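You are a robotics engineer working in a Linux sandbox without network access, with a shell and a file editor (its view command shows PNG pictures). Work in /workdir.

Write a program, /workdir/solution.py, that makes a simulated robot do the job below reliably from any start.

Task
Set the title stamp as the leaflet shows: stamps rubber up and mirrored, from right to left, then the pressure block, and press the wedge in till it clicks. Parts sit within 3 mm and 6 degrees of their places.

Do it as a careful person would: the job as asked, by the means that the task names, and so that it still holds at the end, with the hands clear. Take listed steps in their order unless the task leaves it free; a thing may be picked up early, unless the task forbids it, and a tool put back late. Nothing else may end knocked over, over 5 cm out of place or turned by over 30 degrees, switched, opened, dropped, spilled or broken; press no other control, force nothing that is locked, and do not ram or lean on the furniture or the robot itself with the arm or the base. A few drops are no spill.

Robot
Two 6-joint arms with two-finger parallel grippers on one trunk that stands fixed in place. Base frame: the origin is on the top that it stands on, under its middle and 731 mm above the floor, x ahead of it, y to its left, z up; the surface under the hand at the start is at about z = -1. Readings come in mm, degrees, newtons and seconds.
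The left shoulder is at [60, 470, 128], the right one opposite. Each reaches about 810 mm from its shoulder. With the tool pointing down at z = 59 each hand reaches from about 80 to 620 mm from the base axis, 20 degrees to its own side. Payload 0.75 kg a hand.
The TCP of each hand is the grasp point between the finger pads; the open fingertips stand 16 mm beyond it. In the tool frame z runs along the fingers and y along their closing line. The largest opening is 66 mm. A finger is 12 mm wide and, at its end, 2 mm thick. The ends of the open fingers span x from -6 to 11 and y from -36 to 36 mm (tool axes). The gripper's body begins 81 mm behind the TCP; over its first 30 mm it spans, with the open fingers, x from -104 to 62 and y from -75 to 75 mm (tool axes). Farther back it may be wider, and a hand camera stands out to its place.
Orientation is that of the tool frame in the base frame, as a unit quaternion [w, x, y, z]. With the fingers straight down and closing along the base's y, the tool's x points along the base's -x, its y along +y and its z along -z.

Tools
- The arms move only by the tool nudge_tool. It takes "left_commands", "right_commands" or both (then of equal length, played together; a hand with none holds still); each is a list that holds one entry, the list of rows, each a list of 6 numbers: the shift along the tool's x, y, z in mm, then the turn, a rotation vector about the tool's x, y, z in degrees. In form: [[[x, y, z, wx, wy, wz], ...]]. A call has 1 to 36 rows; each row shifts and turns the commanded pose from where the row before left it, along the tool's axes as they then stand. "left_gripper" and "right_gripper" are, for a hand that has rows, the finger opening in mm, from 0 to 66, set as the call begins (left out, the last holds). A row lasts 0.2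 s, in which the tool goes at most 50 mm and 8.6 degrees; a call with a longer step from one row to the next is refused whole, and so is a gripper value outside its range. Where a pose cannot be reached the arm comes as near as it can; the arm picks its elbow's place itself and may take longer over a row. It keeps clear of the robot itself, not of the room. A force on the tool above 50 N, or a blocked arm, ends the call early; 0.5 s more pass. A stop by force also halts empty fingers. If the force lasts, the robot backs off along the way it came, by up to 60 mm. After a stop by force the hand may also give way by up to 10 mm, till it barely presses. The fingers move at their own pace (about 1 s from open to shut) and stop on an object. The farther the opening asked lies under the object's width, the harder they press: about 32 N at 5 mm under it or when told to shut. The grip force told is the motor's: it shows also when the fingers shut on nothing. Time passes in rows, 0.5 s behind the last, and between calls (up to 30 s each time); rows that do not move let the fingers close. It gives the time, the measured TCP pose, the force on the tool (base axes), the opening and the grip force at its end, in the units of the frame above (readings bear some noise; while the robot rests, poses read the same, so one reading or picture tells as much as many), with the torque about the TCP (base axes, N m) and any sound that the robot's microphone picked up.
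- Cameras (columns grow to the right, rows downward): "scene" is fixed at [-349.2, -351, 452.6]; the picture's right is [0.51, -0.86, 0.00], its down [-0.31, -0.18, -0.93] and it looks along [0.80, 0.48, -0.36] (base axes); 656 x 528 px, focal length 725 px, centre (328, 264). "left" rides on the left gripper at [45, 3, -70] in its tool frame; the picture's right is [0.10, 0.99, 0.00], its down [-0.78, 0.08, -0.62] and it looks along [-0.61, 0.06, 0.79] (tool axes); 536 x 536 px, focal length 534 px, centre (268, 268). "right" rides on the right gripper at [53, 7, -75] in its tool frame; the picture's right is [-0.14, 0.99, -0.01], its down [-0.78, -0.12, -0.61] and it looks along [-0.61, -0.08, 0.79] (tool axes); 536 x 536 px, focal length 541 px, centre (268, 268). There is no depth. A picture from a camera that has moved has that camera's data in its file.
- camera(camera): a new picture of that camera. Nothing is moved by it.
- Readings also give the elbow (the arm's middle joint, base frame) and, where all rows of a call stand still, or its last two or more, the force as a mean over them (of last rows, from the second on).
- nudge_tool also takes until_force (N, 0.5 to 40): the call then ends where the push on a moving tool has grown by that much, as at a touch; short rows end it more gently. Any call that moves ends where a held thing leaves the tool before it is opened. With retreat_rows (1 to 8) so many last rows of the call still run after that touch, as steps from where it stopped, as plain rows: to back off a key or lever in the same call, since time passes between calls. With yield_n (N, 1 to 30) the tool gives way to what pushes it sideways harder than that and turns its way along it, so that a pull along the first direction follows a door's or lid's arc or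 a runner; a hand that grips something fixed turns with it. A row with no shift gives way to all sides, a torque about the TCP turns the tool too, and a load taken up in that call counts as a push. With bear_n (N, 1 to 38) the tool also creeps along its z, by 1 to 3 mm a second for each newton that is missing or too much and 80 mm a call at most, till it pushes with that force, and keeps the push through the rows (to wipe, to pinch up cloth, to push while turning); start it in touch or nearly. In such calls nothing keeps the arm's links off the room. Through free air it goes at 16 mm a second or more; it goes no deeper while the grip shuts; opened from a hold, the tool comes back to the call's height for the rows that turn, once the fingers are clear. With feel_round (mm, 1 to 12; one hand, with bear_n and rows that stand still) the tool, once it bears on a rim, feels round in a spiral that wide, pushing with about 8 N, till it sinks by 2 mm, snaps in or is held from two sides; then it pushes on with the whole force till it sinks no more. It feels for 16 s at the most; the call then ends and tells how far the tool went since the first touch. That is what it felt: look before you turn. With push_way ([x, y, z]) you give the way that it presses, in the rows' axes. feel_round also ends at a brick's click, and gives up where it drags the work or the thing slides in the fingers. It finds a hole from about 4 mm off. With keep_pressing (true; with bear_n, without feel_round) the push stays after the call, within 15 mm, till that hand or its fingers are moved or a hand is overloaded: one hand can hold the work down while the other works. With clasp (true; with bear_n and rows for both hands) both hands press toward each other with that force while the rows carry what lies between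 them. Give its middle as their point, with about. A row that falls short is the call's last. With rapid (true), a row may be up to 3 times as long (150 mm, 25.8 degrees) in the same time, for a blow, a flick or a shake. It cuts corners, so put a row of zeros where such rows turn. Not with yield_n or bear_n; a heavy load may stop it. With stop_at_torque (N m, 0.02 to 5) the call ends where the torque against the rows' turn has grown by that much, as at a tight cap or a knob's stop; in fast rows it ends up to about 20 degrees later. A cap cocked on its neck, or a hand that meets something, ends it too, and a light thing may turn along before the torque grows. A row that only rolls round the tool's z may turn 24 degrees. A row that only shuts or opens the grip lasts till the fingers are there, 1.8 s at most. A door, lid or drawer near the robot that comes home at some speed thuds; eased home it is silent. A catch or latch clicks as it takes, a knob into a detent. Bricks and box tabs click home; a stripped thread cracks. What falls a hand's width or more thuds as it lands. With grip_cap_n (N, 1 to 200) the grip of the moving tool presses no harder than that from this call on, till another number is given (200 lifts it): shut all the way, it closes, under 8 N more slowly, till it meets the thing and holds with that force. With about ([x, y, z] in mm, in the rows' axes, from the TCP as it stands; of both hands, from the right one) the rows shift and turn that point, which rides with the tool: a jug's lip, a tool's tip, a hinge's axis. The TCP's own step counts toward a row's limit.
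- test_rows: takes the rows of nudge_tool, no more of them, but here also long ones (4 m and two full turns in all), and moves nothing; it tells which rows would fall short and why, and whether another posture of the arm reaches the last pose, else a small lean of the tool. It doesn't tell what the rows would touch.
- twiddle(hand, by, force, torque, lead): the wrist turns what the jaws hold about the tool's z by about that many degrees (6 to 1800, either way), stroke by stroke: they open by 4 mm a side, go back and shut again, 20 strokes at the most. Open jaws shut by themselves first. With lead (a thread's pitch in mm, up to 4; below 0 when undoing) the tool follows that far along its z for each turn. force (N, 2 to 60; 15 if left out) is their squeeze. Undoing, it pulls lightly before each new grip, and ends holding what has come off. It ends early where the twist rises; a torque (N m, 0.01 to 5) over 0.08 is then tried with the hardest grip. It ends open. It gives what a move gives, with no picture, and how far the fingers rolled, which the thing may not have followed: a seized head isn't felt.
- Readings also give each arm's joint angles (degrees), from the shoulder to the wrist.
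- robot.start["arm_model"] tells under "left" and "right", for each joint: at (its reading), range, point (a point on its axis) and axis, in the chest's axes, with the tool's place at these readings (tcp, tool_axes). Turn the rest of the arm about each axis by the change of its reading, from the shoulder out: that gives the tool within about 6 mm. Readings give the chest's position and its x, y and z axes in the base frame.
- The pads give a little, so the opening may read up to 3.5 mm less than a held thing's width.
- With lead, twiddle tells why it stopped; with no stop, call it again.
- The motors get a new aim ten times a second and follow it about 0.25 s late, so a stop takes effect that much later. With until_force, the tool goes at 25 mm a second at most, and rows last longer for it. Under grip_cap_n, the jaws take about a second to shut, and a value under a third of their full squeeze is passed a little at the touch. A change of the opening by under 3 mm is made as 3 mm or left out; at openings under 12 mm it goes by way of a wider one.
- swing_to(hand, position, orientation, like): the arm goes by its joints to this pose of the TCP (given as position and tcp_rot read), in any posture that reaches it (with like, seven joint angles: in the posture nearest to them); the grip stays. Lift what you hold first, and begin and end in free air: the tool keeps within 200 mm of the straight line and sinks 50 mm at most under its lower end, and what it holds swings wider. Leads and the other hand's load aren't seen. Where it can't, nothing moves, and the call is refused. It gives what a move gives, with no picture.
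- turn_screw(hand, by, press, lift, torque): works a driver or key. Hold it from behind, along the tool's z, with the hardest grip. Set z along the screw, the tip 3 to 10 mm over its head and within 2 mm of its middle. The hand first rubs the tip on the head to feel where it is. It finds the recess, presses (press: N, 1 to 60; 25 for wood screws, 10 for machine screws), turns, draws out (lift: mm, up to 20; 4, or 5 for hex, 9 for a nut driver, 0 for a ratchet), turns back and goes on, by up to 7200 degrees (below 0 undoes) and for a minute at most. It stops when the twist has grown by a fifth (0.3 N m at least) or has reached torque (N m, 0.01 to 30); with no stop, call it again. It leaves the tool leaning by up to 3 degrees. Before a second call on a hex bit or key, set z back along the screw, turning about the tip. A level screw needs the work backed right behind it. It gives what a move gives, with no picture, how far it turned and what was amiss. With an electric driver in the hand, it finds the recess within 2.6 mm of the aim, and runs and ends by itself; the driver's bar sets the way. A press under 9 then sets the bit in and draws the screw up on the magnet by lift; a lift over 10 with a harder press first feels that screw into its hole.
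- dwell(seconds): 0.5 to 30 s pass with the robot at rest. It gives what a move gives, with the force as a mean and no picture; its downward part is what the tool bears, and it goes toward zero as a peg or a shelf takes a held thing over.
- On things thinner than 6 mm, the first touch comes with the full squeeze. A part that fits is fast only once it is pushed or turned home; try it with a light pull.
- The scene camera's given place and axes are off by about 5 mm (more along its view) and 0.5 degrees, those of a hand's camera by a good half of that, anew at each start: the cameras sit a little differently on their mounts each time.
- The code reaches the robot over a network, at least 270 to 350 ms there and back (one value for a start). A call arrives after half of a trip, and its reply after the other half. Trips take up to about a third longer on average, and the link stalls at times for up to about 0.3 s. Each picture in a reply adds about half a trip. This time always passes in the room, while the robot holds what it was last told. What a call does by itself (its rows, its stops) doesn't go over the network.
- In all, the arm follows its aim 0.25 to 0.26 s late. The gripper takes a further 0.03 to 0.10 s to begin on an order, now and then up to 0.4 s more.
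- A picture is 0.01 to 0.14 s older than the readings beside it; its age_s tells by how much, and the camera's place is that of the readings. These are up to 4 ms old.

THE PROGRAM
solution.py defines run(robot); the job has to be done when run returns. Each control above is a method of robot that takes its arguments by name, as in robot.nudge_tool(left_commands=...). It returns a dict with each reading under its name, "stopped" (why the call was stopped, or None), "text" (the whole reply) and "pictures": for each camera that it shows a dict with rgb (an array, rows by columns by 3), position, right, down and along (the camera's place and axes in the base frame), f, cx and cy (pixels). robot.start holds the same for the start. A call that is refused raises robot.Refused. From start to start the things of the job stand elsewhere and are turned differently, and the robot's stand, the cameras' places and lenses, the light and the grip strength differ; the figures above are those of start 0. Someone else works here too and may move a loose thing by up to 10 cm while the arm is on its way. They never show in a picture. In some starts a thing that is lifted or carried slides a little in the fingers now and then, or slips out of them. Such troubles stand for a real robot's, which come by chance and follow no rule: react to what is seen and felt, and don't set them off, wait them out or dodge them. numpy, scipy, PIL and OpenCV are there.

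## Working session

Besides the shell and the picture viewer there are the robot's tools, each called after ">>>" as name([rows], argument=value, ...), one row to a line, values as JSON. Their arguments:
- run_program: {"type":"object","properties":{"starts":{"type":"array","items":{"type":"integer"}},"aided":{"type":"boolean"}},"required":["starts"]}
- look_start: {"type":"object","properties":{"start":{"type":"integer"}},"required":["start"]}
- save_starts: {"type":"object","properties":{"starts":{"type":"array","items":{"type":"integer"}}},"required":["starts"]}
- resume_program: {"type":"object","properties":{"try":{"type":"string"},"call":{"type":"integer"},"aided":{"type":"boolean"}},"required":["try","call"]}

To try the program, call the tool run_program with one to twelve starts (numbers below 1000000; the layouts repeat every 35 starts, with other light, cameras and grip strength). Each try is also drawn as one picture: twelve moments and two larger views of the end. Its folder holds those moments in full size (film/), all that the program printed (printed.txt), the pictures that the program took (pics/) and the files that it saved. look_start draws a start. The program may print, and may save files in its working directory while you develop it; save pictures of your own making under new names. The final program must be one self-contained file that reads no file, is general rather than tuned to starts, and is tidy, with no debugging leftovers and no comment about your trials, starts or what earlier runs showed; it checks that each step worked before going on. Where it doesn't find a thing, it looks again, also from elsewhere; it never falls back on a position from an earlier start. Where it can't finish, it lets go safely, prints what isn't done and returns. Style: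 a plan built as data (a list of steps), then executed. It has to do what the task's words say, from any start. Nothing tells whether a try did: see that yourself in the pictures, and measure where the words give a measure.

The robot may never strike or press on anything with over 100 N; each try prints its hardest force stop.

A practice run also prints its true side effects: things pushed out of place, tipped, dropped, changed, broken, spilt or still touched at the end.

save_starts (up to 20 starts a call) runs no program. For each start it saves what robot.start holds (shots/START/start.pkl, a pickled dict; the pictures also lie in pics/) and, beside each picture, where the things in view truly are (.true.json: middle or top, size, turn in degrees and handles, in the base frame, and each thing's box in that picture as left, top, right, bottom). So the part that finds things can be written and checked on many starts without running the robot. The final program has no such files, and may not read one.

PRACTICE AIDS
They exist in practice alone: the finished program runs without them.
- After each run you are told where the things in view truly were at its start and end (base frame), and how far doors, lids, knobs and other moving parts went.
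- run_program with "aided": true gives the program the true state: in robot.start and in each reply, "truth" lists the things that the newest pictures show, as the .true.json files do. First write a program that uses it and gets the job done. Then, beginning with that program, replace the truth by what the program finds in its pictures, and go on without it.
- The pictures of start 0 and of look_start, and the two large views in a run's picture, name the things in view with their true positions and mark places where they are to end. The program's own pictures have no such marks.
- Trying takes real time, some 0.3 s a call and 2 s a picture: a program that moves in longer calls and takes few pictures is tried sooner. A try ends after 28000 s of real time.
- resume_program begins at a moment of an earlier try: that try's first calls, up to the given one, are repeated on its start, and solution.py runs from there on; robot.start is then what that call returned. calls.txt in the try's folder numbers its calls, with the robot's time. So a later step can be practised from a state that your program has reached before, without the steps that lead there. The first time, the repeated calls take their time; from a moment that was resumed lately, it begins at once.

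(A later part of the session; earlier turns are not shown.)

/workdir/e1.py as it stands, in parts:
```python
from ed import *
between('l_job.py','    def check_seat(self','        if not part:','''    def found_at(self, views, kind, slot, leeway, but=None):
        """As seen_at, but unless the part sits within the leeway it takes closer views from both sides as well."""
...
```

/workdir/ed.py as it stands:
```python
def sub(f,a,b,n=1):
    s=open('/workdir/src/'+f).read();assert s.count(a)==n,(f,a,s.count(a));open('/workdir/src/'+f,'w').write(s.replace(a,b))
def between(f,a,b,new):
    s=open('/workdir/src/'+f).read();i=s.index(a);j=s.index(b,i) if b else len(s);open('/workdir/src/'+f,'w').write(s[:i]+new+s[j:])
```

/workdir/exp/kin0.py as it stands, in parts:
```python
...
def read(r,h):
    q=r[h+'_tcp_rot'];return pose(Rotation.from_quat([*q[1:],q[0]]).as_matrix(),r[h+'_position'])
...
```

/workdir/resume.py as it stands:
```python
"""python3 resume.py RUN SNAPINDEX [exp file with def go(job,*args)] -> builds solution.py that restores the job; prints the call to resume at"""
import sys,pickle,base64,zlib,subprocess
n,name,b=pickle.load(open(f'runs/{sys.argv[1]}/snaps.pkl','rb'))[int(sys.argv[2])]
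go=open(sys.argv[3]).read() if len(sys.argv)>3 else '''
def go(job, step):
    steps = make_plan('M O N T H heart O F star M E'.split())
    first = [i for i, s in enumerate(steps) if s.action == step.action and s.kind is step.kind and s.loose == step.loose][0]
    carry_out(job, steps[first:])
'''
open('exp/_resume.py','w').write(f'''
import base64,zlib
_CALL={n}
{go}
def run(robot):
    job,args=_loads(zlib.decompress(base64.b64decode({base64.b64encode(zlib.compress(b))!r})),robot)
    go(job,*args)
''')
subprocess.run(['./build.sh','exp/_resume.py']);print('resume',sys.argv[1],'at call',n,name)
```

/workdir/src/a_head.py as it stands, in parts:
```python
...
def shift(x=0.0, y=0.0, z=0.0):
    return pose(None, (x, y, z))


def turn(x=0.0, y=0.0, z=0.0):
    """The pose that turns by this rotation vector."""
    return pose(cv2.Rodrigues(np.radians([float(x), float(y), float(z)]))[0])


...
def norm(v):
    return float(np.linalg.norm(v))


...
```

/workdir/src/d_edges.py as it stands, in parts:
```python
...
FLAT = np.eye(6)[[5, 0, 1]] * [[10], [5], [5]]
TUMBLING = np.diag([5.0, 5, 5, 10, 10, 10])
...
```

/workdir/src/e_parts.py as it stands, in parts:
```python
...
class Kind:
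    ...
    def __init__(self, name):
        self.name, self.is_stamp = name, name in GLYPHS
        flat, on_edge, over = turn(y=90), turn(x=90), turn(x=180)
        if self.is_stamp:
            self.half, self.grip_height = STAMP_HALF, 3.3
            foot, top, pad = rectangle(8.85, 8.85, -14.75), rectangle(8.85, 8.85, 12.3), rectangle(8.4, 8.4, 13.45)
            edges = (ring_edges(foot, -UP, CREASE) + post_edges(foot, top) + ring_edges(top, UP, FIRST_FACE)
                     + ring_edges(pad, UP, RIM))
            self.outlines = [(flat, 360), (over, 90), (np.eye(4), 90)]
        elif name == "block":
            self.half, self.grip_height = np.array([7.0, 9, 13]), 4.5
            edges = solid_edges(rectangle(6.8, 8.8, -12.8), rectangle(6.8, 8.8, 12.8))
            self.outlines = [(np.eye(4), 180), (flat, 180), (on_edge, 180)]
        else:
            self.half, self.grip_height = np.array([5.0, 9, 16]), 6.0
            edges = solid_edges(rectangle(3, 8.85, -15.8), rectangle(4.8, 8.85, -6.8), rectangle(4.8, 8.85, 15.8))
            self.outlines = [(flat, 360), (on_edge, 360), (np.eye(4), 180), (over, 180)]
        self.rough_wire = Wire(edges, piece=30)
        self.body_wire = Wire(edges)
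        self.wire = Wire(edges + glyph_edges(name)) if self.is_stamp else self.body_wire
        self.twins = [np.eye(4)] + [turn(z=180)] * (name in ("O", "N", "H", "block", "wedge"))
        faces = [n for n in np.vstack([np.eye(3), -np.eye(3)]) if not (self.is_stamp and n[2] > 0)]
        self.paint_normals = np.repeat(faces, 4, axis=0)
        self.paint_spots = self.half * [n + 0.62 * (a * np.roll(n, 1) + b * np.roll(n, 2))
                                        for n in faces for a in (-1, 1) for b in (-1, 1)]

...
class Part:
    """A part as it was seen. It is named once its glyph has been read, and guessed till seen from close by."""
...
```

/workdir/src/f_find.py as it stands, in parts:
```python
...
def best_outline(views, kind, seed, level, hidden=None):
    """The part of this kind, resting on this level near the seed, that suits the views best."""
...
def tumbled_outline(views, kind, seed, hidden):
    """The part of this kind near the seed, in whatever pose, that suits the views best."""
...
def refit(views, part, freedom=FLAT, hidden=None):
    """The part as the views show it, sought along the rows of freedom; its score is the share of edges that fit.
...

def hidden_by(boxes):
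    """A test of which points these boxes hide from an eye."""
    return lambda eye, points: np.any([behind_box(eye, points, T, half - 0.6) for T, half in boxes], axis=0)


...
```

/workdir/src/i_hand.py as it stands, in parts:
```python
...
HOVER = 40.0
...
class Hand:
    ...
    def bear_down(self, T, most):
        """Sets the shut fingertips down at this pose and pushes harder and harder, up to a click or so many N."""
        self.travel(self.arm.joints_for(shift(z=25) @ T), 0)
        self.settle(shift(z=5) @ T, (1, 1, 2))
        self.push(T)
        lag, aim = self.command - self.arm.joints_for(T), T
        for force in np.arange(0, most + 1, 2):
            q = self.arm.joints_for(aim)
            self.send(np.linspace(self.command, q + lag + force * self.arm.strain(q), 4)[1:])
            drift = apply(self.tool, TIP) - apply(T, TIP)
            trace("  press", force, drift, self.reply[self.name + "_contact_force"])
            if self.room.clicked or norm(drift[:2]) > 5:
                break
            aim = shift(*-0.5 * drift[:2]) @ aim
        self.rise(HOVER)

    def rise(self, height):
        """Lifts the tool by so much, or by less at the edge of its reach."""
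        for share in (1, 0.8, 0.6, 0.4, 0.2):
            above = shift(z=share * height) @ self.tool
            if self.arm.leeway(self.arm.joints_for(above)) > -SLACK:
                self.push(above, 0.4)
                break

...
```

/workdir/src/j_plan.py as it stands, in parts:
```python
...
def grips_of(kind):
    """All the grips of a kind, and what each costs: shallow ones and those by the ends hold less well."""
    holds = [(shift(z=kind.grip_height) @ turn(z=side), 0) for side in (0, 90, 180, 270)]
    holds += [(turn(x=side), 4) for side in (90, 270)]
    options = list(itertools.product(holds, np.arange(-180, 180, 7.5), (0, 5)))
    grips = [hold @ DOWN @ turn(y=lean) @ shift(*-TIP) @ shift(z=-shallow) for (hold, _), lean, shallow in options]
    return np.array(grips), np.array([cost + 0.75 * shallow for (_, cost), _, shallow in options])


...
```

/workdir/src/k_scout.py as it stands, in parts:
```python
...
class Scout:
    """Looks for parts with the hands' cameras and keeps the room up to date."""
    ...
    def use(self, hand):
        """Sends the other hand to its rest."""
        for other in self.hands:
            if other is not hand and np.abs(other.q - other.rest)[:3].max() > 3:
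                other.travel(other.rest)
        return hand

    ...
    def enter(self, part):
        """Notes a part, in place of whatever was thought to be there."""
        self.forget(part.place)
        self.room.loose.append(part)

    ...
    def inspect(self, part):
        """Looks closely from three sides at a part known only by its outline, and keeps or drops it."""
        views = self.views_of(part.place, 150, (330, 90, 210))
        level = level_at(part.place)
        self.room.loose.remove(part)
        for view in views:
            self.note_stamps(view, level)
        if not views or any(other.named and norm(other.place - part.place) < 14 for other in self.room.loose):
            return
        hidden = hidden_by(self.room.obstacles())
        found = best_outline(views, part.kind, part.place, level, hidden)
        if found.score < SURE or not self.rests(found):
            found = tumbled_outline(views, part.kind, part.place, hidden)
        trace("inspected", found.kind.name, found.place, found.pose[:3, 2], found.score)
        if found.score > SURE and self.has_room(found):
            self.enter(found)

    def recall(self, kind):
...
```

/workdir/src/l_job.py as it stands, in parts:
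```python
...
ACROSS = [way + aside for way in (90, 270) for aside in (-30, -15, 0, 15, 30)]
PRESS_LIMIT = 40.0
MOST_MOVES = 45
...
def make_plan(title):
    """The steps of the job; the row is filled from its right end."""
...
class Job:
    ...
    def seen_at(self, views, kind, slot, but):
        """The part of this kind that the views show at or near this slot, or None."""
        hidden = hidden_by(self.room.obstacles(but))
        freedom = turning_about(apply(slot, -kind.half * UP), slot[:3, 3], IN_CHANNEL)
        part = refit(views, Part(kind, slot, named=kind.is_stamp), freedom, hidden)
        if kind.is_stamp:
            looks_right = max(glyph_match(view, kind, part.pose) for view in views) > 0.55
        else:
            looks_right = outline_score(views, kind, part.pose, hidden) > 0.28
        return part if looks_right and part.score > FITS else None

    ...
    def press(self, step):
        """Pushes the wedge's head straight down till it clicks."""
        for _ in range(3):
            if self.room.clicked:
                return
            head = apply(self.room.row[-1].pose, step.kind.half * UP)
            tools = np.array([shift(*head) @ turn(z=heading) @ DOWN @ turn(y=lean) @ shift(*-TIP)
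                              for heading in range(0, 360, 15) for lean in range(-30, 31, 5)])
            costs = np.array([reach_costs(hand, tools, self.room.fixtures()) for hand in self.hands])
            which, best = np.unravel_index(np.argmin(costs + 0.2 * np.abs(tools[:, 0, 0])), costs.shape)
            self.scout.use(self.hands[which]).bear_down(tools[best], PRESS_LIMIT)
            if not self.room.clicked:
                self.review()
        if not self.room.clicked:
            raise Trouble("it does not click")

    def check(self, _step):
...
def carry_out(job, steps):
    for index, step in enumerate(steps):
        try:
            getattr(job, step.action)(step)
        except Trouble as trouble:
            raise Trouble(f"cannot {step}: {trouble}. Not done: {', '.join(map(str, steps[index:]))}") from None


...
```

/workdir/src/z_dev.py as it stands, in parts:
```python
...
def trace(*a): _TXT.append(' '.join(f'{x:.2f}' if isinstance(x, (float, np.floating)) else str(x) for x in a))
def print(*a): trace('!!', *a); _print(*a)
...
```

```bash
cd /workdir && python - <<'E'
from ed import *
sub('e_parts.py','''        faces = [n for n in np.vstack''','''        self.lookalikes = [np.eye(4)] + [over] * (name == "wedge")
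        faces = [n for n in np.vstack''')
sub('f_find.py','''def hidden_by(boxes):''','''def refit_either_way(views, part, freedom, hidden):
    """As refit, but a part whose two ends look nearly alike is also tried end for end."""
    fits = [refit(views, replace(part, pose=part.pose @ way), freedom, hidden) for way in part.kind.lookalikes]
    return max(fits, key=lambda fit: fit.score)


def hidden_by(boxes):''')
sub('k_scout.py','''        found = best_outline(views, part.kind, part.place, level, hidden)
''','''        found, freedom = best_outline(views, part.kind, part.place, level, hidden), FLAT
''')
sub('k_scout.py','''            found = tumbled_outline(views, part.kind, part.place, hidden)
''','''            found, freedom = tumbled_outline(views, part.kind, part.place, hidden), TUMBLING
''')
sub('k_scout.py','''            self.enter(found)
''','''            self.enter(replace(found, pose=refit_either_way(views, found, freedom, hidden).pose))
''')
sub('l_job.py','''        part = refit(views, Part(kind, slot, named=kind.is_stamp), freedom, hidden)''','''        part = refit_either_way(views, Part(kind, slot, named=kind.is_stamp), freedom, hidden)''')
sub('i_hand.py','''            if self.room.clicked or norm(drift[:2]) > 5:
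                break
            aim = shift(*-0.5 * drift[:2]) @ aim
        self.rise(HOVER)
''','''            if self.room.clicked or norm(drift[:2]) > 5 or norm(self.reply[self.name + "_contact_force"]) > most:
                break
            aim = shift(*-0.5 * drift[:2]) @ aim
''')
sub('l_job.py','''            self.scout.use(self.hands[which]).bear_down(tools[best], PRESS_LIMIT)
''','''            try:
                self.scout.use(self.hands[which]).bear_down(tools[best], PRESS_LIMIT)
            except Trouble as trouble:
                print(f"{step.kind.name}: {trouble}")
            self.hands[which].rise(HOVER)
''')
sub('l_job.py','PRESS_LIMIT = 40.0','PRESS_LIMIT = 38.0')
E
cat > exp/flip.py <<'E'

_inspect = Scout.inspect
_FLIPS = [1]
def _flipped(self, part):
    _inspect(self, part)
    if part.kind.name == 'wedge' and _FLIPS:
        for p in self.room.loose:
            if p.kind.name == 'wedge' and not p.guessed:
                p.pose = p.pose @ turn(x=180); _FLIPS.clear(); trace('FLIPPED')
Scout.inspect = _flipped
E
./build.sh exp/flip.py; cat src/h_room.py
```

```text
1836 solution.py
# ------------------------------------------------------------------ the gripper's shape and the room round it

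TIP, PADS = np.array([3.8, 0.0, 16.4]), np.array([3.8, 0.0, 13.4])
WIDE = 66.0
# Sections of a finger in the tool's frame: z, least and greatest x, inner and outer y beyond half the opening.
FINGER = np.array([[16.4, -1.5, 9, 0, 2], [0, -7.3, 14.8, 1.6, 10], [-20, -14.5, 21, 3.5, 16], [-50, -27, 32, 6.5, 26]])
# The rail, the camera and the motor's housing: middle and half size.
GRIPPER_BODY = [((0, 0, -98), (35, 75, 17)), ((50, 0, -73), (12, 14, 11)), ((-90, 0, -122), (25, 22, 23))]
# The trunk's foot, the trunk and the arms' feet, in the base frame.
ROBOT_BODY = [((0, 0), (60, 60, 110)), ((-45, 0), (70, 40, 600)),
              ((60, 470), (60, 60, 160)), ((60, -470), (60, 60, 160))]
LEAFLET = shift(0, 203, TABLE_LEVEL) @ turn(x=64)
SURFACES = [(shift(z=TABLE_LEVEL - 200), np.array([2000, 2000, 200])),
            (shift(*BOARD_MIDDLE, -50), np.r_[BOARD_HALF, 50])]
FENCES = [(np.eye(4), np.array([70, 28, 8])), (np.eye(4), np.array([130, 14, 8]))]
WALLS = [(shift(*side * (HOLDER_HALF + CHANNEL_HALF) / 2),
          np.r_[np.where(side, (HOLDER_HALF - CHANNEL_HALF) / 2, HOLDER_HALF), HOLDER_TOP]) for side in SIDES[:, :2]]
HOLDER = FENCES + WALLS + [(np.eye(4), np.r_[HOLDER_HALF, CHANNEL_FLOOR])]
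# The table to both sides of the board and before it, where other things may lie.
OUTSKIRTS = [(shift(*BOARD_MIDDLE + side * (BOARD_HALF + 535)), np.array([500, 500, 60]))
             for side in SIDES[[0, 2, 3], :2]]
LEAFLET_BOX = LEAFLET @ shift(0, 148, -20), np.array([290, 160, 28])


def finger_points(gap, heights=FINGER[:, 0]):
    """Corner points of both fingers at these heights: [finger, point]."""
    sections = np.array([np.interp(-np.array(heights), -FINGER[:, 0], column) for column in FINGER.T]).T
    one = np.array([(x, gap / 2 + y, z) for z, low, high, inner, outer in sections
                    for x, y in ((low, inner), (high, inner), (0.75 * low + 1, outer), (0.75 * high + 1, outer),
                                 (TIP[0], outer))])
    return np.array([one, one * [1, -1, 1]])


@lru_cache(None)
def gripper_points(gap):
    """Points on the gripper at this opening, and the room that each of them needs."""
    fingers = finger_points(gap, (16.4, 10, 2, -8, -20, -35, -50)).reshape(-1, 3)
    body = [middle + np.multiply(half, (x, y, z)) for middle, half in GRIPPER_BODY
            for x in (-1, 0, 1) for y in (-1, 0, 1) for z in (-1, 1) if z > 0 or x * y]
    return np.vstack([fingers, body]), np.r_[0.5 + (TIP[2] - fingers[:, 2]) / 15, np.full(len(body), 6.0)]


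def distances(points, boxes):
    """From each point to the nearest of these boxes; below zero inside one."""
    flat = np.float32(points).reshape(-1, 3).T
    nearest = np.full(flat.shape[1], 1000, np.float32)
    for T, half in boxes:
        back = np.float32(inverse(T))
        beyond = np.abs(back[:3, :3] @ flat + back[:3, 3:]) - np.float32(half)[:, None]
        nearest = np.minimum(nearest, beyond.max(axis=0))
    return nearest.reshape(np.shape(points)[:-1])


def spread_over(poses, points):
    """The points, given in the frame of each of these poses: [pose, point]."""
    return points @ poses[..., :3, :3].swapaxes(-1, -2) + poses[..., None, :3, 3]


class Room:
    """What is known to stand where, and whether the wedge has been heard to click."""

    def __init__(self):
        self.loose = []
        self.row = []
        self.clicked = False

    def fixtures(self):
        return SURFACES + HOLDER + [LEAFLET_BOX]

    def obstacles(self, but=None):
        return self.fixtures() + [part.box for part in self.loose + self.row if part is not but]
```

>>> run_program(starts=[967273,50,53,915489])

```text
start 967273: the program ran to its end; ended at 910 s after 401 calls; force stops 0; side effects: none; picture: runs/039_start967273/film.png
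truly, at the start (base frame, mm): letter stamp middle [266.0, 223.0, 23.0], turned -10.0 degrees; letter stamp middle [272.0, -293.0, 23.0], turned 68.0 degrees; letter stamp middle [245.0, 116.0, 23.0], turned 144.0 degrees; letter stamp middle [379.0, -308.0, 23.0], turned -88.0 degrees; letter stamp middle [225.0, 329.0, 23.0], turned -79.0 degrees; heart stamp middle [193.0, -193.0, 23.0], turned -153.0 degrees; letter stamp middle [294.0, 160.0, 23.0], turned 4.0 degrees; letter stamp middle [232.0, -344.0, 23.0], turned 177.0 degrees; star stamp middle [342.0, 104.0, 23.0], turned -58.0 degrees; letter stamp middle [378.0, -178.0, 23.0], turned 68.0 degrees; letter stamp middle [194.0, 196.0, 23.0], turned -132.0 degrees; pressure block middle [409.0, -15.0, 21.0], turned 160.0 degrees; locking wedge middle [384.0, -82.0, 13.0], turned -157.0 degrees; spare peg middle [360.0, -253.0, 23.0], turned -91.0 degrees; stamp holder middle [265.0, -28.0, 19.0], turned -78.0 degrees; setting board middle [295.0, -21.0, 4.0], turned -78.0 degrees
truly, at the end (base frame, mm): letter stamp middle [253.0, 30.0, 33.0], turned -78.0 degrees; letter stamp middle [283.0, -111.0, 33.0], turned 102.0 degrees; letter stamp middle [279.0, -93.0, 33.0], turned 102.0 degrees; letter stamp middle [275.0, -76.0, 33.0], turned -78.0 degrees; letter stamp middle [272.0, -58.0, 33.0], turned 102.0 degrees; heart stamp middle [268.0, -40.0, 33.0], turned -78.0 degrees; letter stamp middle [264.0, -23.0, 33.0], turned -78.0 degrees; letter stamp middle [260.0, -5.0, 33.0], turned -78.0 degrees; star stamp middle [257.0, 12.0, 33.0], turned -78.0 degrees; letter stamp middle [286.0, -129.0, 33.0], turned -78.0 degrees; letter stamp middle [249.0, 48.0, 33.0], turned -78.0 degrees; pressure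 block middle [246.0, 63.0, 31.0], turned -78.0 degrees; locking wedge middle [243.0, 75.0, 34.0], turned -78.0 degrees; spare peg middle [178.0, 260.0, 23.0], turned -86.0 degrees; spare peg middle [360.0, -253.0, 23.0], turned -91.0 degrees; pink baby t-shirt middle [411.0, -555.0, 13.0], its own corners (two of the hem, then the upper outer ends) [[463.0, -571.0, -8.0], [411.0, -614.0, -8.0], [370.0, -593.0, -9.0], [474.0, -473.0, -9.0]], the middle of its top edge [384.0, -568.0, 20.0], 28% lying open
wedge: it does not sit right
The title stamp is not finished: cannot set the wedge: no hand can get at it. Not done: set the wedge, press the wedge, check the row.
cpu 93 calls 401

start 50: the program ran to its end; ended at 926 s after 414 calls; force stops 0; side effects: none; picture: runs/039_start50/film.png
truly, at the start (base frame, mm): letter stamp middle [323.0, 361.0, 30.0], turned 60.0 degrees; letter stamp middle [236.0, -246.0, 30.0], turned -44.0 degrees; letter stamp middle [235.0, 220.0, 30.0], turned -122.0 degrees; letter stamp middle [380.0, -260.0, 30.0], turned 151.0 degrees; letter stamp middle [330.0, 396.0, 30.0], turned -156.0 degrees; heart stamp middle [206.0, -95.0, 30.0], turned 118.0 degrees; letter stamp middle [326.0, 206.0, 30.0], turned -58.0 degrees; letter stamp middle [289.0, -260.0, 30.0], turned -47.0 degrees; star stamp middle [447.0, 104.0, 30.0], turned -146.0 degrees; letter stamp middle [346.0, -109.0, 30.0], turned 157.0 degrees; letter stamp middle [246.0, 256.0, 30.0], turned -76.0 degrees; pressure block middle [382.0, 57.0, 28.0], turned -69.0 degrees; locking wedge middle [390.0, -51.0, 31.0], turned -41.0 degrees; stamp holder middle [291.0, 11.0, 26.0], turned -86.0 degrees; spare peg middle [247.0, 309.0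, 30.0], turned -94.0 degrees; spare peg middle [352.0, -225.0, 30.0], turned -99.0 degrees
truly, at the end (base frame, mm): letter stamp middle [289.0, 70.0, 40.0], turned -87.0 degrees; letter stamp middle [297.0, -74.0, 40.0], turned -87.0 degrees; letter stamp middle [296.0, -56.0, 40.0], turned 93.0 degrees; letter stamp middle [294.0, -38.0, 40.0], turned -87.0 degrees; letter stamp middle [293.0, -20.0, 40.0], turned -87.0 degrees; heart stamp middle [292.0, -2.0, 40.0], turned -87.0 degrees; letter stamp middle [292.0, 16.0, 40.0], turned -87.0 degrees; letter stamp middle [290.0, 34.0, 40.0], turned -87.0 degrees; star stamp middle [290.0, 52.0, 40.0], turned -87.0 degrees; letter stamp middle [297.0, -92.0, 40.0], turned -87.0 degrees; letter stamp middle [287.0, 88.0, 40.0], turned -87.0 degrees; pressure block middle [286.0, 104.0, 38.0], turned -87.0 degrees; locking wedge middle [285.0, 117.0, 41.0], turned -87.0 degrees; spare peg middle [247.0, 309.0, 30.0], turned -94.0 degrees; pink baby t-shirt middle [358.0, -531.0, 19.0], its own corners (two of the hem, then the upper outer ends) [[407.0, -556.0, -1.0], [349.0, -590.0, -1.0], [312.0, -563.0, -2.0], [432.0, -460.0, -2.0]], the middle of its top edge [329.0, -541.0, 27.0], 28% lying open; spare peg middle [352.0, -225.0, 30.0], turned -99.0 degrees
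N: the left hand is held up on its way down
The title is set and the wedge has clicked.
cpu 113 calls 414

start 53: the program ran to its end; ended at 903 s after 403 calls; force stops 0; side effects: none; picture: runs/039_start53/film.png
truly, at the start (base frame, mm): letter stamp middle [307.0, 238.0, 29.0], turned 43.0 degrees; letter stamp middle [314.0, -325.0, 29.0], turned -114.0 degrees; letter stamp middle [155.0, 99.0, 29.0], turned -159.0 degrees; letter stamp middle [397.0, -341.0, 29.0], turned 137.0 degrees; letter stamp middle [266.0, 319.0, 29.0], turned -176.0 degrees; heart stamp middle [220.0, -228.0, 29.0], turned -152.0 degrees; letter stamp middle [291.0, 125.0, 29.0], turned -13.0 degrees; letter stamp middle [292.0, -401.0, 29.0], turned 99.0 degrees; star stamp middle [416.0, 41.0, 29.0], turned -77.0 degrees; letter stamp middle [357.0, -156.0, 29.0], turned -54.0 degrees; letter stamp middle [179.0, 185.0, 29.0], turned -178.0 degrees; pressure block middle [414.0, -21.0, 27.0], turned 124.0 degrees; locking wedge middle [445.0, -116.0, 19.0], turned 134.0 degrees; spare peg middle [373.0, -283.0, 29.0], turned -92.0 degrees; stamp holder middle [282.0, -57.0, 25.0], turned -79.0 degrees; spare peg middle [197.0, 232.0, 29.0], turned -87.0 degrees
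truly, at the end (base frame, mm): letter stamp middle [270.0, 1.0, 39.0], turned -79.0 degrees; letter stamp middle [299.0, -140.0, 39.0], turned -79.0 degrees; letter stamp middle [295.0, -122.0, 39.0], turned 101.0 degrees; letter stamp middle [292.0, -105.0, 39.0], turned -79.0 degrees; letter stamp middle [289.0, -87.0, 39.0], turned -79.0 degrees; heart stamp middle [284.0, -69.0, 39.0], turned -79.0 degrees; letter stamp middle [281.0, -52.0, 39.0], turned -79.0 degrees; letter stamp middle [278.0, -34.0, 39.0], turned -79.0 degrees; star stamp middle [274.0, -16.0, 39.0], turned -79.0 degrees; letter stamp middle [303.0, -158.0, 39.0], turned -79.0 degrees; letter stamp middle [267.0, 19.0, 39.0], turned -79.0 degrees; pressure block middle [264.0, 35.0, 37.0], turned 101.0 degrees; locking wedge middle [261.0, 47.0, 40.0], turned 101.0 degrees; spare peg middle [374.0, -283.0, 29.0], turned -92.0 degrees; spare peg middle [197.0, 232.0, 29.0], turned -87.0 degrees; pink baby t-shirt middle [421.0, -585.0, 18.0], its own corners (two of the hem, then the upper outer ends) [[473.0, -603.0, -2.0], [420.0, -644.0, -2.0], [380.0, -623.0, -3.0], [485.0, -504.0, -3.0]], the middle of its top edge [394.0, -598.0, 26.0], 28% lying open
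wedge: the left hand is held up on its way down
wedge: it does not sit right
The title stamp is not finished: cannot set the wedge: no hand can get at it. Not done: set the wedge, press the wedge, check the row.
cpu 83 calls 403

start 915489: the program ran to its end; ended at 990 s after 428 calls; force stops 0; side effects: none; picture: runs/039_start915489/film.png
truly, at the start (base frame, mm): letter stamp middle [340.0, 234.0, 23.0], turned -161.0 degrees; letter stamp middle [334.0, -257.0, 23.0], turned -128.0 degrees; letter stamp middle [165.0, 158.0, 23.0], turned 140.0 degrees; letter stamp middle [390.0, -296.0, 23.0], turned -21.0 degrees; heart stamp middle [250.0, -141.0, 23.0], turned 44.0 degrees; letter stamp middle [351.0, 135.0, 23.0], turned -75.0 degrees; letter stamp middle [318.0, -341.0, 23.0], turned -168.0 degrees; star stamp middle [425.0, 91.0, 23.0], turned 66.0 degrees; letter stamp middle [376.0, -178.0, 23.0], turned 12.0 degrees; letter stamp middle [202.0, 227.0, 23.0], turned -112.0 degrees; pressure block middle [452.0, 66.0, 21.0], turned 45.0 degrees; locking wedge middle [474.0, -62.0, 13.0], turned 98.0 degrees; stamp holder middle [312.0, -9.0, 19.0], turned -81.0 degrees; setting board middle [342.0, -5.0, 4.0], turned -81.0 degrees; spare peg middle [243.0, 284.0, 23.0], turned -89.0 degrees; spare peg middle [393.0, -240.0, 23.0], turned -94.0 degrees
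truly, at the end (base frame, mm): letter stamp middle [304.0, 50.0, 33.0], turned -81.0 degrees; letter stamp middle [325.0, -93.0, 33.0], turned -81.0 degrees; letter stamp middle [323.0, -75.0, 33.0], turned -81.0 degrees; letter stamp middle [319.0, -57.0, 33.0], turned -81.0 degrees; letter stamp middle [317.0, -39.0, 33.0], turned -81.0 degrees; heart stamp middle [315.0, -22.0, 33.0], turned -81.0 degrees; letter stamp middle [312.0, -4.0, 33.0], turned -81.0 degrees; letter stamp middle [309.0, 14.0, 33.0], turned -81.0 degrees; star stamp middle [306.0, 32.0, 33.0], turned -81.0 degrees; letter stamp middle [328.0, -111.0, 33.0], turned -81.0 degrees; letter stamp middle [301.0, 67.0, 33.0], turned -81.0 degrees; pressure block middle [299.0, 83.0, 31.0], turned 99.0 degrees; locking wedge middle [296.0, 96.0, 34.0], turned 99.0 degrees; spare peg middle [243.0, 284.0, 23.0], turned -89.0 degrees; spare peg middle [393.0, -240.0, 23.0], turned -94.0 degrees; pink baby t-shirt middle [425.0, -544.0, 12.0], its own corners (two of the hem, then the upper outer ends) [[476.0, -564.0, -8.0], [421.0, -603.0, -8.0], [382.0, -580.0, -9.0], [493.0, -466.0, -9.0]], the middle of its top edge [398.0, -556.0, 20.0], 28% lying open
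M: the fingers shut to 0.0 mm
The title is set and the wedge has clicked.
cpu 114 calls 428
```

```bash
cd /workdir && for s in 50 915489 53; do grep -A22 FLIPPED runs/039_start$s/trace.txt | cut -c1-150; echo; done; grep -B4 -A4 "shut to" runs/039_start915489/trace.txt | cut -c1-150; cat t16.py
```

```text
FLIPPED
noted wedge [68.36 94.77 16.  ] 0.57
inspected wedge [68.39 94.85 16.  ] [0. 0. 1.] 0.59
    refit [363, 365, 367] wedge [ 0.   -0.    0.    0.    0.   -0.02] 0.88 of 0.88 0.88 0.88 0.88 0.88 0.88 0.88 seen 1.00 paint 0.92 glyph -
    refit [363, 365, 367] wedge [-0.03  0.02  0.    0.    0.   -0.02] 0.42 of 0.41 0.31 0.30 0.41 0.41 0.29 0.42 seen 1.00 paint 0.92 glyph -
wedge [68.39 94.85 16.  ] left [-105.5    0.    26. ] [ 0.18  0.18 -0.97] [ 0.26  0.   -0.97] [-0.97  0.   -0.26]
    refit [370] wedge [-0.13  0.06  0.    0.    0.    1.53] 0.85 of 0.85 0.84 0.84 0.85 0.85 0.85 0.81 seen 1.00 paint 0.77 glyph -
    refit [374] wedge [0.13 0.01 0.   0.   0.   0.25] 0.84 of 0.84 0.83 0.84 0.84 0.84 0.84 0.84 seen 1.00 paint 0.75 glyph -
    refit [380] wedge [-0.48  0.06 -0.05  0.04 -0.42 -0.87] 0.97 of 0.98 0.86 0.97 0.98 0.95 0.77 0.89 seen 0.57 paint 0.86 glyph -
SNAP 25 380 insert
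    refit [382] wedge [ 0.03 -0.04 -0.03  0.05  0.27 -0.02] 0.89 of 0.91 0.74 0.91 0.92 0.91 0.84 0.89 seen 0.57 paint 0.84 glyph -
    refit [385] wedge [ 0.02  0.05  0.01 -0.07  0.04  0.01] 0.85 of 0.90 0.69 0.91 0.91 0.90 0.71 0.85 seen 0.57 paint 0.68 glyph -
  rim [-0.66 -0.37 15.92 -0.06  0.14  0.06]
  in [ 0.31  0.88  1.61  0.08  0.08 -0.05] [0.5, -1.0, 1.5]
  slid [ 0.28  0.84  1.19 -0.21  0.19  0.32] [-6.2, 10.1, 3.7]
    refit [395] wedge [-0.11  0.01 -0.02 -0.   -0.38 -0.  ] 0.78 of 0.78 0.45 0.55 0.73 0.49 0.65 0.78 seen 0.84 paint 0.76 glyph -
    refit [395] wedge [-0.38  0.44  5.2  -0.04 -0.83 -0.53] 0.75 of 0.46 0.52 0.37 0.75 0.57 0.55 0.47 seen 0.85 paint 0.65 glyph -
SNAP 26 395 press
  press 0.00 [ 0.17 -0.4   0.97] [-0.3, 0.0, 3.1]
  press 2.00 [ 1.07 -0.11  0.41] [-0.8, 1.4, 5.1]
CALL 402 ['heard: snap']
  press 4.00 [ 0.66 -0.29 -0.49] [1.3, -2.3, 10.5]
SNAP 27 403 check

FLIPPED
noted wedge [ 76.24 152.31   5.  ] 0.68
inspected wedge [ 76.35 152.23   5.  ] [ 1. -0.  0.] 0.65
    refit [354, 356, 358] wedge [-0.  0.  0.  0.  0.  0.] 0.93 of 0.93 0.43 0.93 0.93 0.93 0.37 0.93 seen 1.00 paint 0.79 glyph -
    refit [354, 356, 358] wedge [ 0.91 -0.01  0.   -0.   -0.    0.16] 0.72 of 0.72 0.29 0.72 0.72 0.64 0.27 0.70 seen 1.00 paint 0.82 glyph -
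wedge [ 76.35 152.23   5.  ] right [-15. -90.   5.] [-0.13  0.   -0.99] [ 0.11 -0.07 -0.99] [ 0.86 -0.5   0.13]
    refit [360] wedge [ 0.14  0.16  0.    0.    0.   -0.08] 0.82 of 0.80 0.22 0.80 0.80 0.80 0.46 0.82 seen 1.00 paint 0.97 glyph -
    refit [362] wedge [-0.06 -0.1   0.    0.   -0.   -0.03] 0.92 of 0.91 0.31 0.88 0.91 0.77 0.50 0.92 seen 1.00 paint 0.97 glyph -
    refit [370] wedge [ 0.21  0.09  0.08 -0.01  0.4   0.09] 0.89 of 0.85 0.87 0.88 0.88 0.89 0.90 0.89 seen 0.72 paint 0.75 glyph -
    refit [372] wedge [ 0.06 -0.03  0.01  0.01  0.29 -0.03] 0.92 of 0.77 0.78 0.89 0.79 0.91 0.91 0.92 seen 0.72 paint 0.72 glyph -
wedge [-14.49 -89.83   5.  ] left [-105.5    0.    26. ] [ 0.53 -0.3  -0.79] [ 0.79  0.   -0.61] [-0.61  0.   -0.79]
    refit [379] wedge [ 0.16 -0.03  0.   -0.    0.    0.3 ] 0.76 of 0.76 0.46 0.75 0.76 0.76 0.33 0.75 seen 1.00 paint 0.53 glyph -
    refit [381] wedge [-0.08  0.05  0.   -0.    0.    0.08] 0.82 of 0.82 0.75 0.81 0.82 0.82 0.31 0.82 seen 1.00 paint 0.55 glyph -
    refit [386] wedge [-1.17  0.13  2.05  0.53  4.1   0.19] 0.99 of 0.99 0.90 0.99 0.99 0.99 0.99 0.70 seen 0.63 paint 0.57 glyph -
SNAP 25 386 insert
    refit [388] wedge [ 0.01  0.03 -0.03 -0.03  0.08  0.04] 0.92 of 0.92 0.96 0.97 0.95 0.94 0.90 0.92 seen 0.64 paint 0.96 glyph -
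    refit [391] wedge [-0.04  0.04 -0.   -0.04 -0.06  0.04] 0.85 of 0.92 0.92 0.92 0.91 0.78 0.85 0.85 seen 0.64 paint 0.95 glyph -
  rim [-0.1   0.57 16.17 -0.06  0.24  0.25]
  in [ 0.68  0.11  2.26  0.07 -0.07 -0.07] [-0.5, -1.6, 2.1]
  slid [ 1.43  0.83  0.86 -0.13 -0.1   0.29] [-4.7, 7.1, 4.4]
    refit [399] wedge [-0.16  0.2   0.92  0.04 -0.29 -0.11] 0.88 of 0.88 0.52 0.88 0.88 0.87 0.57 0.82 seen 0.73 paint 0.82 glyph -
    refit [399] wedge [-0.49  0.23  1.18  0.1   7.96 -0.03] 0.65 of 0.39 0.35 0.69 0.53 0.61 0.65 0.40 seen 0.64 paint 0.69 glyph -
SNAP 26 399 press

FLIPPED
wedge [ 90.29 147.92   5.  ] left [-105.5    0.    26. ] [ 0.52  0.32 -0.79] [ 0.79  0.   -0.61] [-0.61  0.   -0.79]
    refit [357] wedge [ 0.29  0.22  0.    0.   -0.    0.14] 0.95 of 0.95 0.45 0.95 0.95 0.95 0.32 0.95 seen 1.00 paint 0.68 glyph -
    refit [362] wedge [ 0.11  0.02  0.   -0.   -0.    0.13] 0.92 of 0.92 0.44 0.92 0.92 0.92 0.23 0.92 seen 1.00 paint 0.52 glyph -
    refit [366] wedge [ 0.05 -0.22 -0.11 -0.22  3.54  0.13] 0.98 of 0.98 0.95 0.98 0.98 0.98 0.98 0.89 seen 0.65 paint 0.52 glyph -
SNAP 25 366 insert
    refit [368] wedge [ 0.32 -0.25  0.77  0.81  1.42 -0.28] 0.95 of 0.95 0.97 0.97 0.97 0.96 0.95 0.70 seen 0.61 paint 0.92 glyph -
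no grid 371
    refit [371] wedge [-0.01  0.03  0.   -0.04 -0.01  0.01] 0.94 of 0.96 0.96 0.96 0.96 0.96 0.96 0.94 seen 0.61 paint 0.91 glyph -
!! wedge: the left hand is held up on its way down
    refit [375] wedge [-0.03  0.03  0.01 -0.04 -0.07  0.02] 0.97 of 0.98 0.98 0.98 0.98 0.98 0.98 0.97 seen 0.61 paint 0.91 glyph -
    refit [381] wedge [ 0.02 -0.03  0.01  0.02  0.02 -0.03] 0.95 of 0.96 0.96 0.90 0.95 0.95 0.94 0.95 seen 0.61 paint 0.92 glyph -
  rim [-2.72  1.   15.   -0.22  0.16  0.09]
  in [-1.52 -0.09  0.25 -0.08  0.01 -0.13] [-0.4, 0.7, 2.0]
  slid [ 1.52  0.65  0.17 -0.16 -0.05 -0.18] [-3.7, 8.1, 4.9]
    refit [394] wedge [ 0.41  0.19  0.37 -0.13  1.4   0.17] 0.54 of 0.54 0.47 0.42 0.26 0.31 0.34 0.36 seen 0.55 paint 0.82 glyph -
    refit [394] wedge [ 0.22  0.3   0.28 -0.18 -0.13  0.14] 0.81 of 0.81 0.66 0.73 0.81 0.81 0.47 0.66 seen 0.53 paint 0.74 glyph -
    refit [394, 396, 399] wedge [ 0.12  0.63 -0.14 -0.2   1.51  0.34] 0.51 of 0.51 0.46 0.55 0.57 0.28 0.29 0.41 seen 0.70 paint 0.81 glyph -
    refit [394, 396, 399] wedge [ 0.05  0.65 -0.12 -0.3  -0.02  0.22] 0.78 of 0.78 0.57 0.76 0.78 0.78 0.54 0.62 seen 0.64 paint 0.75 glyph -
!! wedge: it does not sit right
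    refit [401] block [ 0.55  0.12 -0.53  0.    0.47 -0.1 ] 0.91 of 0.91 0.91 0.91 0.91 0.91 0.86 0.68 seen 0.43 paint 0.97 glyph -
!! The title stamp is not finished: cannot set the wedge: no hand can get at it. Not done: set the wedge, press the wedge, check the row.
!! cpu 83 calls 403

SNAP 18 259 set
M [-236.61   63.72   14.75] left [-59.5    0.    24.75] [ 0. -0. -1.] [ 0.  0. -1.] [-1.  0. -0.]
    refit [261] M [ 0.21 -0.07  0.    0.    0.   -0.26] 0.94 of 0.94 0.47 0.94 0.94 0.94 0.90 0.94 seen 1.00 paint 0.70 glyph 0.93
    refit [263] M [0.18 0.02 0.   0.   0.   0.26] 0.90 of 0.90 0.50 0.90 0.90 0.56 0.56 0.90 seen 1.00 paint 0.71 glyph 0.89
!! M: the fingers shut to 0.0 mm
M [-248.92  139.95   14.75] left [-59.5    0.    24.75] [ 0. -0. -1.] [ 0.  0. -1.] [-1.  0. -0.]
    refit [271] M [ 0.08 -0.25  0.    0.    0.    0.43] 0.94 of 0.94 0.33 0.94 0.94 0.94 0.89 0.94 seen 1.00 paint 0.70 glyph 0.94
    refit [273] M [-0.    0.03  0.    0.    0.    0.29] 0.93 of 0.93 0.50 0.50 0.93 0.52 0.52 0.93 seen 1.00 paint 0.71 glyph 0.90
    refit [277] M [ 0.01  0.07  0.   -0.    0.03  0.02] 0.92 of 0.92 0.42 0.92 0.92 0.92 0.47 0.92 seen 0.78 paint 0.75 glyph 0.76
from dev import *
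import json
class R:
    def __init__(s,n): s.start=pickle.load(open(f'shots/{n}/start.pkl','rb'))
def layout(n):
    T={}
    for f in glob.glob(f'shots/{n}/pics/*.true.json'):
        for t in json.load(open(f))['things']:
            if 'size' in t: T[(t['name'],*t['centre'])]=t
    T=list(T.values());H=[t for t in T if t['name']=='stamp holder'][0];B=shift(*H['centre'][:2],H['foot_top_z'][0])@turn(z=H['yaw']);P=[]
    for t in T:
        if max(t['size'])>40: continue
        k=KINDS[{'letter':'M','spare':'A','pressure':'block','locking':'wedge'}.get(t['name'].split()[0],t['name'].split()[0])]
        X=inverse(B)@shift(*t['centre'])@turn(z=t['yaw'])
        P.append(Part(k,k.resting(turn(y=-t['tilt']),*X[:2,3],turn_of(X)[2],level_at(X[:3,3])),named=k.is_stamp and not t['tilt']))
    return B,P
if __name__=='__main__':
  for n in range(35):
    B,P=layout(n);room=Room();room.loose=P;hands=[Hand(R(n),h,room) for h in HANDS];out=[];t0=time.time()
    for h in hands: h.arm.rough_base=inverse(B)
    for name,x in(('M',102.5),('heart',12.5),('star',-41.5),('M',-77.5),('block',-93.5),('wedge',-106)):
        ps=[p for p in room.loose if p.kind.name==name]
        if not ps: continue
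        p=max(ps,key=lambda p:-p.place[0]*x);slot=shift(x,0,10+p.kind.half[2]+(6 if name=='wedge' else 0));txt=name[0]+':'
        if name=='block': room.loose=[q for q in room.loose if q.kind.name in('A','block','wedge')]
        for i in range(5):
            m=plan_move(hands,room,p,slot)
            if not m: txt+='FAIL';break
            tl=lambda T:round(np.degrees(np.arccos(min(1,-(T@m.grip)[2,2]))))
            txt+=f"{m.hand.name[0]}{tl(p.pose)}>{tl(m.goal)} "
            if m.final: break
            p.pose=m.goal;p.named=p.upright and p.kind.is_stamp
        room.loose.remove(p);out.append(txt)
    print(n,B[:2,3],''.join(out),round(time.time()-t0))
```

```bash
cd /workdir && grep -n "lookalikes\|refit_either_way" src/*.py && grep -n "holds" src/j_plan.py
grep -n "SNAP" runs/039_start967273/trace.txt | tail -2; grep -n "SNAP" runs/039_start53/trace.txt | tail -2
```

```text
src/e_parts.py:96:        self.lookalikes = [np.eye(4)] + [over] * (name == "wedge")
src/f_find.py:175:def refit_either_way(views, part, freedom, hidden):
src/f_find.py:177:    fits = [refit(views, replace(part, pose=part.pose @ way), freedom, hidden) for way in part.kind.lookalikes]
src/k_scout.py:102:            self.enter(replace(found, pose=refit_either_way(views, found, freedom, hidden).pose))
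src/l_job.py:172:        part = refit_either_way(views, Part(kind, slot, named=kind.is_stamp), freedom, hidden)
18:    holds = [(shift(z=kind.grip_height) @ turn(z=side), 0) for side in (0, 90, 180, 270)]
19:    holds += [(turn(x=side), 4) for side in (90, 270)]
20:    options = list(itertools.product(holds, np.arange(-180, 180, 7.5), (0, 5)))
160:SNAP 24 337 set
174:SNAP 25 377 insert
160:SNAP 24 347 set
169:SNAP 25 366 insert
```

```bash
cd /workdir && python - <<'E'
from ed import *
if 'shift(z=-kind.grip_height)' not in open('src/j_plan.py').read():
    sub('j_plan.py','''    holds += [(turn(x=side), 4) for side in (90, 270)]
''','''    holds += [(shift(z=-kind.grip_height) @ turn(z=side), 6) for side in (0, 180)]
    holds += [(turn(x=side), 4) for side in (90, 270)]
''')
    sub('j_plan.py','shallow ones and those by the ends hold less well','shallow ones and those by the foot or the ends hold less well')
    sub('f_find.py','''    return max(fits, key=lambda fit: fit.score)


def hidden_by''','''    return max(fits, key=lambda fit: fit.score - 0.03 * norm(fit.place - part.place))


def hidden_by''')
E
sed -n 14,24p src/j_plan.py; sed -n 172,181p src/f_find.py
cat exp/flip.py > exp/flip_go.py; cat >> exp/flip_go.py <<'E'
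def go(job, step):
    carry_out(job, make_plan('M O N T H heart O F star M E'.split())[-3:])
E
python resume.py 039_start967273 24 exp/flip_go.py
```

```text
@lru_cache(None)
def grips_of(kind):
    """All the grips of a kind, and what each costs: shallow ones and those by the foot or the ends hold less well."""
    holds = [(shift(z=kind.grip_height) @ turn(z=side), 0) for side in (0, 90, 180, 270)]
    holds += [(shift(z=-kind.grip_height) @ turn(z=side), 6) for side in (0, 180)]
    holds += [(turn(x=side), 4) for side in (90, 270)]
    options = list(itertools.product(holds, np.arange(-180, 180, 7.5), (0, 5)))
    grips = [hold @ DOWN @ turn(y=lean) @ shift(*-TIP) @ shift(z=-shallow) for (hold, _), lean, shallow in options]
    return np.array(grips), np.array([cost + 0.75 * shallow for (_, cost), _, shallow in options])

    return Part(kind, T, share if in_sight > 0.2 else 0.0, part.named)


def refit_either_way(views, part, freedom, hidden):
    """As refit, but a part whose two ends look nearly alike is also tried end for end."""
    fits = [refit(views, replace(part, pose=part.pose @ way), freedom, hidden) for way in part.kind.lookalikes]
    return max(fits, key=lambda fit: fit.score - 0.03 * norm(fit.place - part.place))


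def hidden_by(boxes):
1846 solution.py
resume 039_start967273 at call 337 set
```

>>> resume_program(try="039_start967273", call=337)

```text
start 967273: the program crashed; ended at 1592 s after 264 calls; force stops 0; side effects: none; picture: runs/040_start967273/film.png
truly, at the start (base frame, mm): letter stamp middle [266.0, 223.0, 23.0], turned -10.0 degrees; letter stamp middle [272.0, -293.0, 23.0], turned 68.0 degrees; letter stamp middle [245.0, 116.0, 23.0], turned 144.0 degrees; letter stamp middle [379.0, -308.0, 23.0], turned -88.0 degrees; letter stamp middle [225.0, 329.0, 23.0], turned -79.0 degrees; heart stamp middle [193.0, -193.0, 23.0], turned -153.0 degrees; letter stamp middle [294.0, 160.0, 23.0], turned 4.0 degrees; letter stamp middle [232.0, -344.0, 23.0], turned 177.0 degrees; star stamp middle [342.0, 104.0, 23.0], turned -58.0 degrees; letter stamp middle [378.0, -178.0, 23.0], turned 68.0 degrees; letter stamp middle [194.0, 196.0, 23.0], turned -132.0 degrees; pressure block middle [409.0, -15.0, 21.0], turned 160.0 degrees; locking wedge middle [384.0, -82.0, 13.0], turned -157.0 degrees; spare peg middle [360.0, -253.0, 23.0], turned -91.0 degrees; stamp holder middle [265.0, -28.0, 19.0], turned -78.0 degrees; setting board middle [295.0, -21.0, 4.0], turned -78.0 degrees
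truly, at the end (base frame, mm): letter stamp middle [252.0, 31.0, 33.0], turned -77.0 degrees; letter stamp middle [283.0, -111.0, 33.0], turned 102.0 degrees; letter stamp middle [279.0, -93.0, 33.0], turned 102.0 degrees; letter stamp middle [275.0, -76.0, 33.0], turned -78.0 degrees; letter stamp middle [272.0, -58.0, 33.0], turned 102.0 degrees; heart stamp middle [268.0, -41.0, 33.0], turned -78.0 degrees; letter stamp middle [264.0, -23.0, 33.0], turned -78.0 degrees; letter stamp middle [260.0, -5.0, 33.0], turned -78.0 degrees; star stamp middle [257.0, 12.0, 33.0], turned -78.0 degrees; letter stamp middle [286.0, -129.0, 33.0], turned -78.0 degrees; letter stamp middle [252.0, 50.0, 36.0], turned -78.0 degrees; pressure block middle [355.0, -96.0, 25.0], turned -80.0 degrees; locking wedge middle [356.0, -99.0, 13.0], turned -77.0 degrees; spare peg middle [178.0, 260.0, 23.0], turned -86.0 degrees; spare peg middle [360.0, -253.0, 23.0], turned -91.0 degrees; pink baby t-shirt middle [411.0, -555.0, 13.0], its own corners (two of the hem, then the upper outer ends) [[463.0, -571.0, -8.0], [411.0, -614.0, -8.0], [370.0, -593.0, -9.0], [474.0, -473.0, -9.0]], the middle of its top edge [384.0, -568.0, 20.0], 28% lying open
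wedge: it does not sit right
wedge: it is no longer where it was
cpu 230 calls 601
Traceback (most recent call last):
  File "solution.py", line 1842, in run
    try: _run(rec)
         ~~~~^^^^^
  File "solution.py", line 1785, in run
    go(job,*args)
    ~~^^^^^^^^^^^
  File "solution.py", line 1781, in go
    carry_out(job, make_plan('M O N T H heart O F star M E'.split())[-3:])
    ~~~~~~~~~^^^^^^^^^^^^^^^^^^^^^^^^^^^^^^^^^^^^^^^^^^^^^^^^^^^^^^^^^^^^^
  File "solution.py", line 1755, in carry_out
    raise Trouble(f"cannot {step}: {trouble}. Not done: {', '.join(map(str, steps[index:]))}") from None
<run_path>.Trouble: cannot set the wedge: it is nowhere to be seen. Not done: set the wedge, press the wedge, check the row
```

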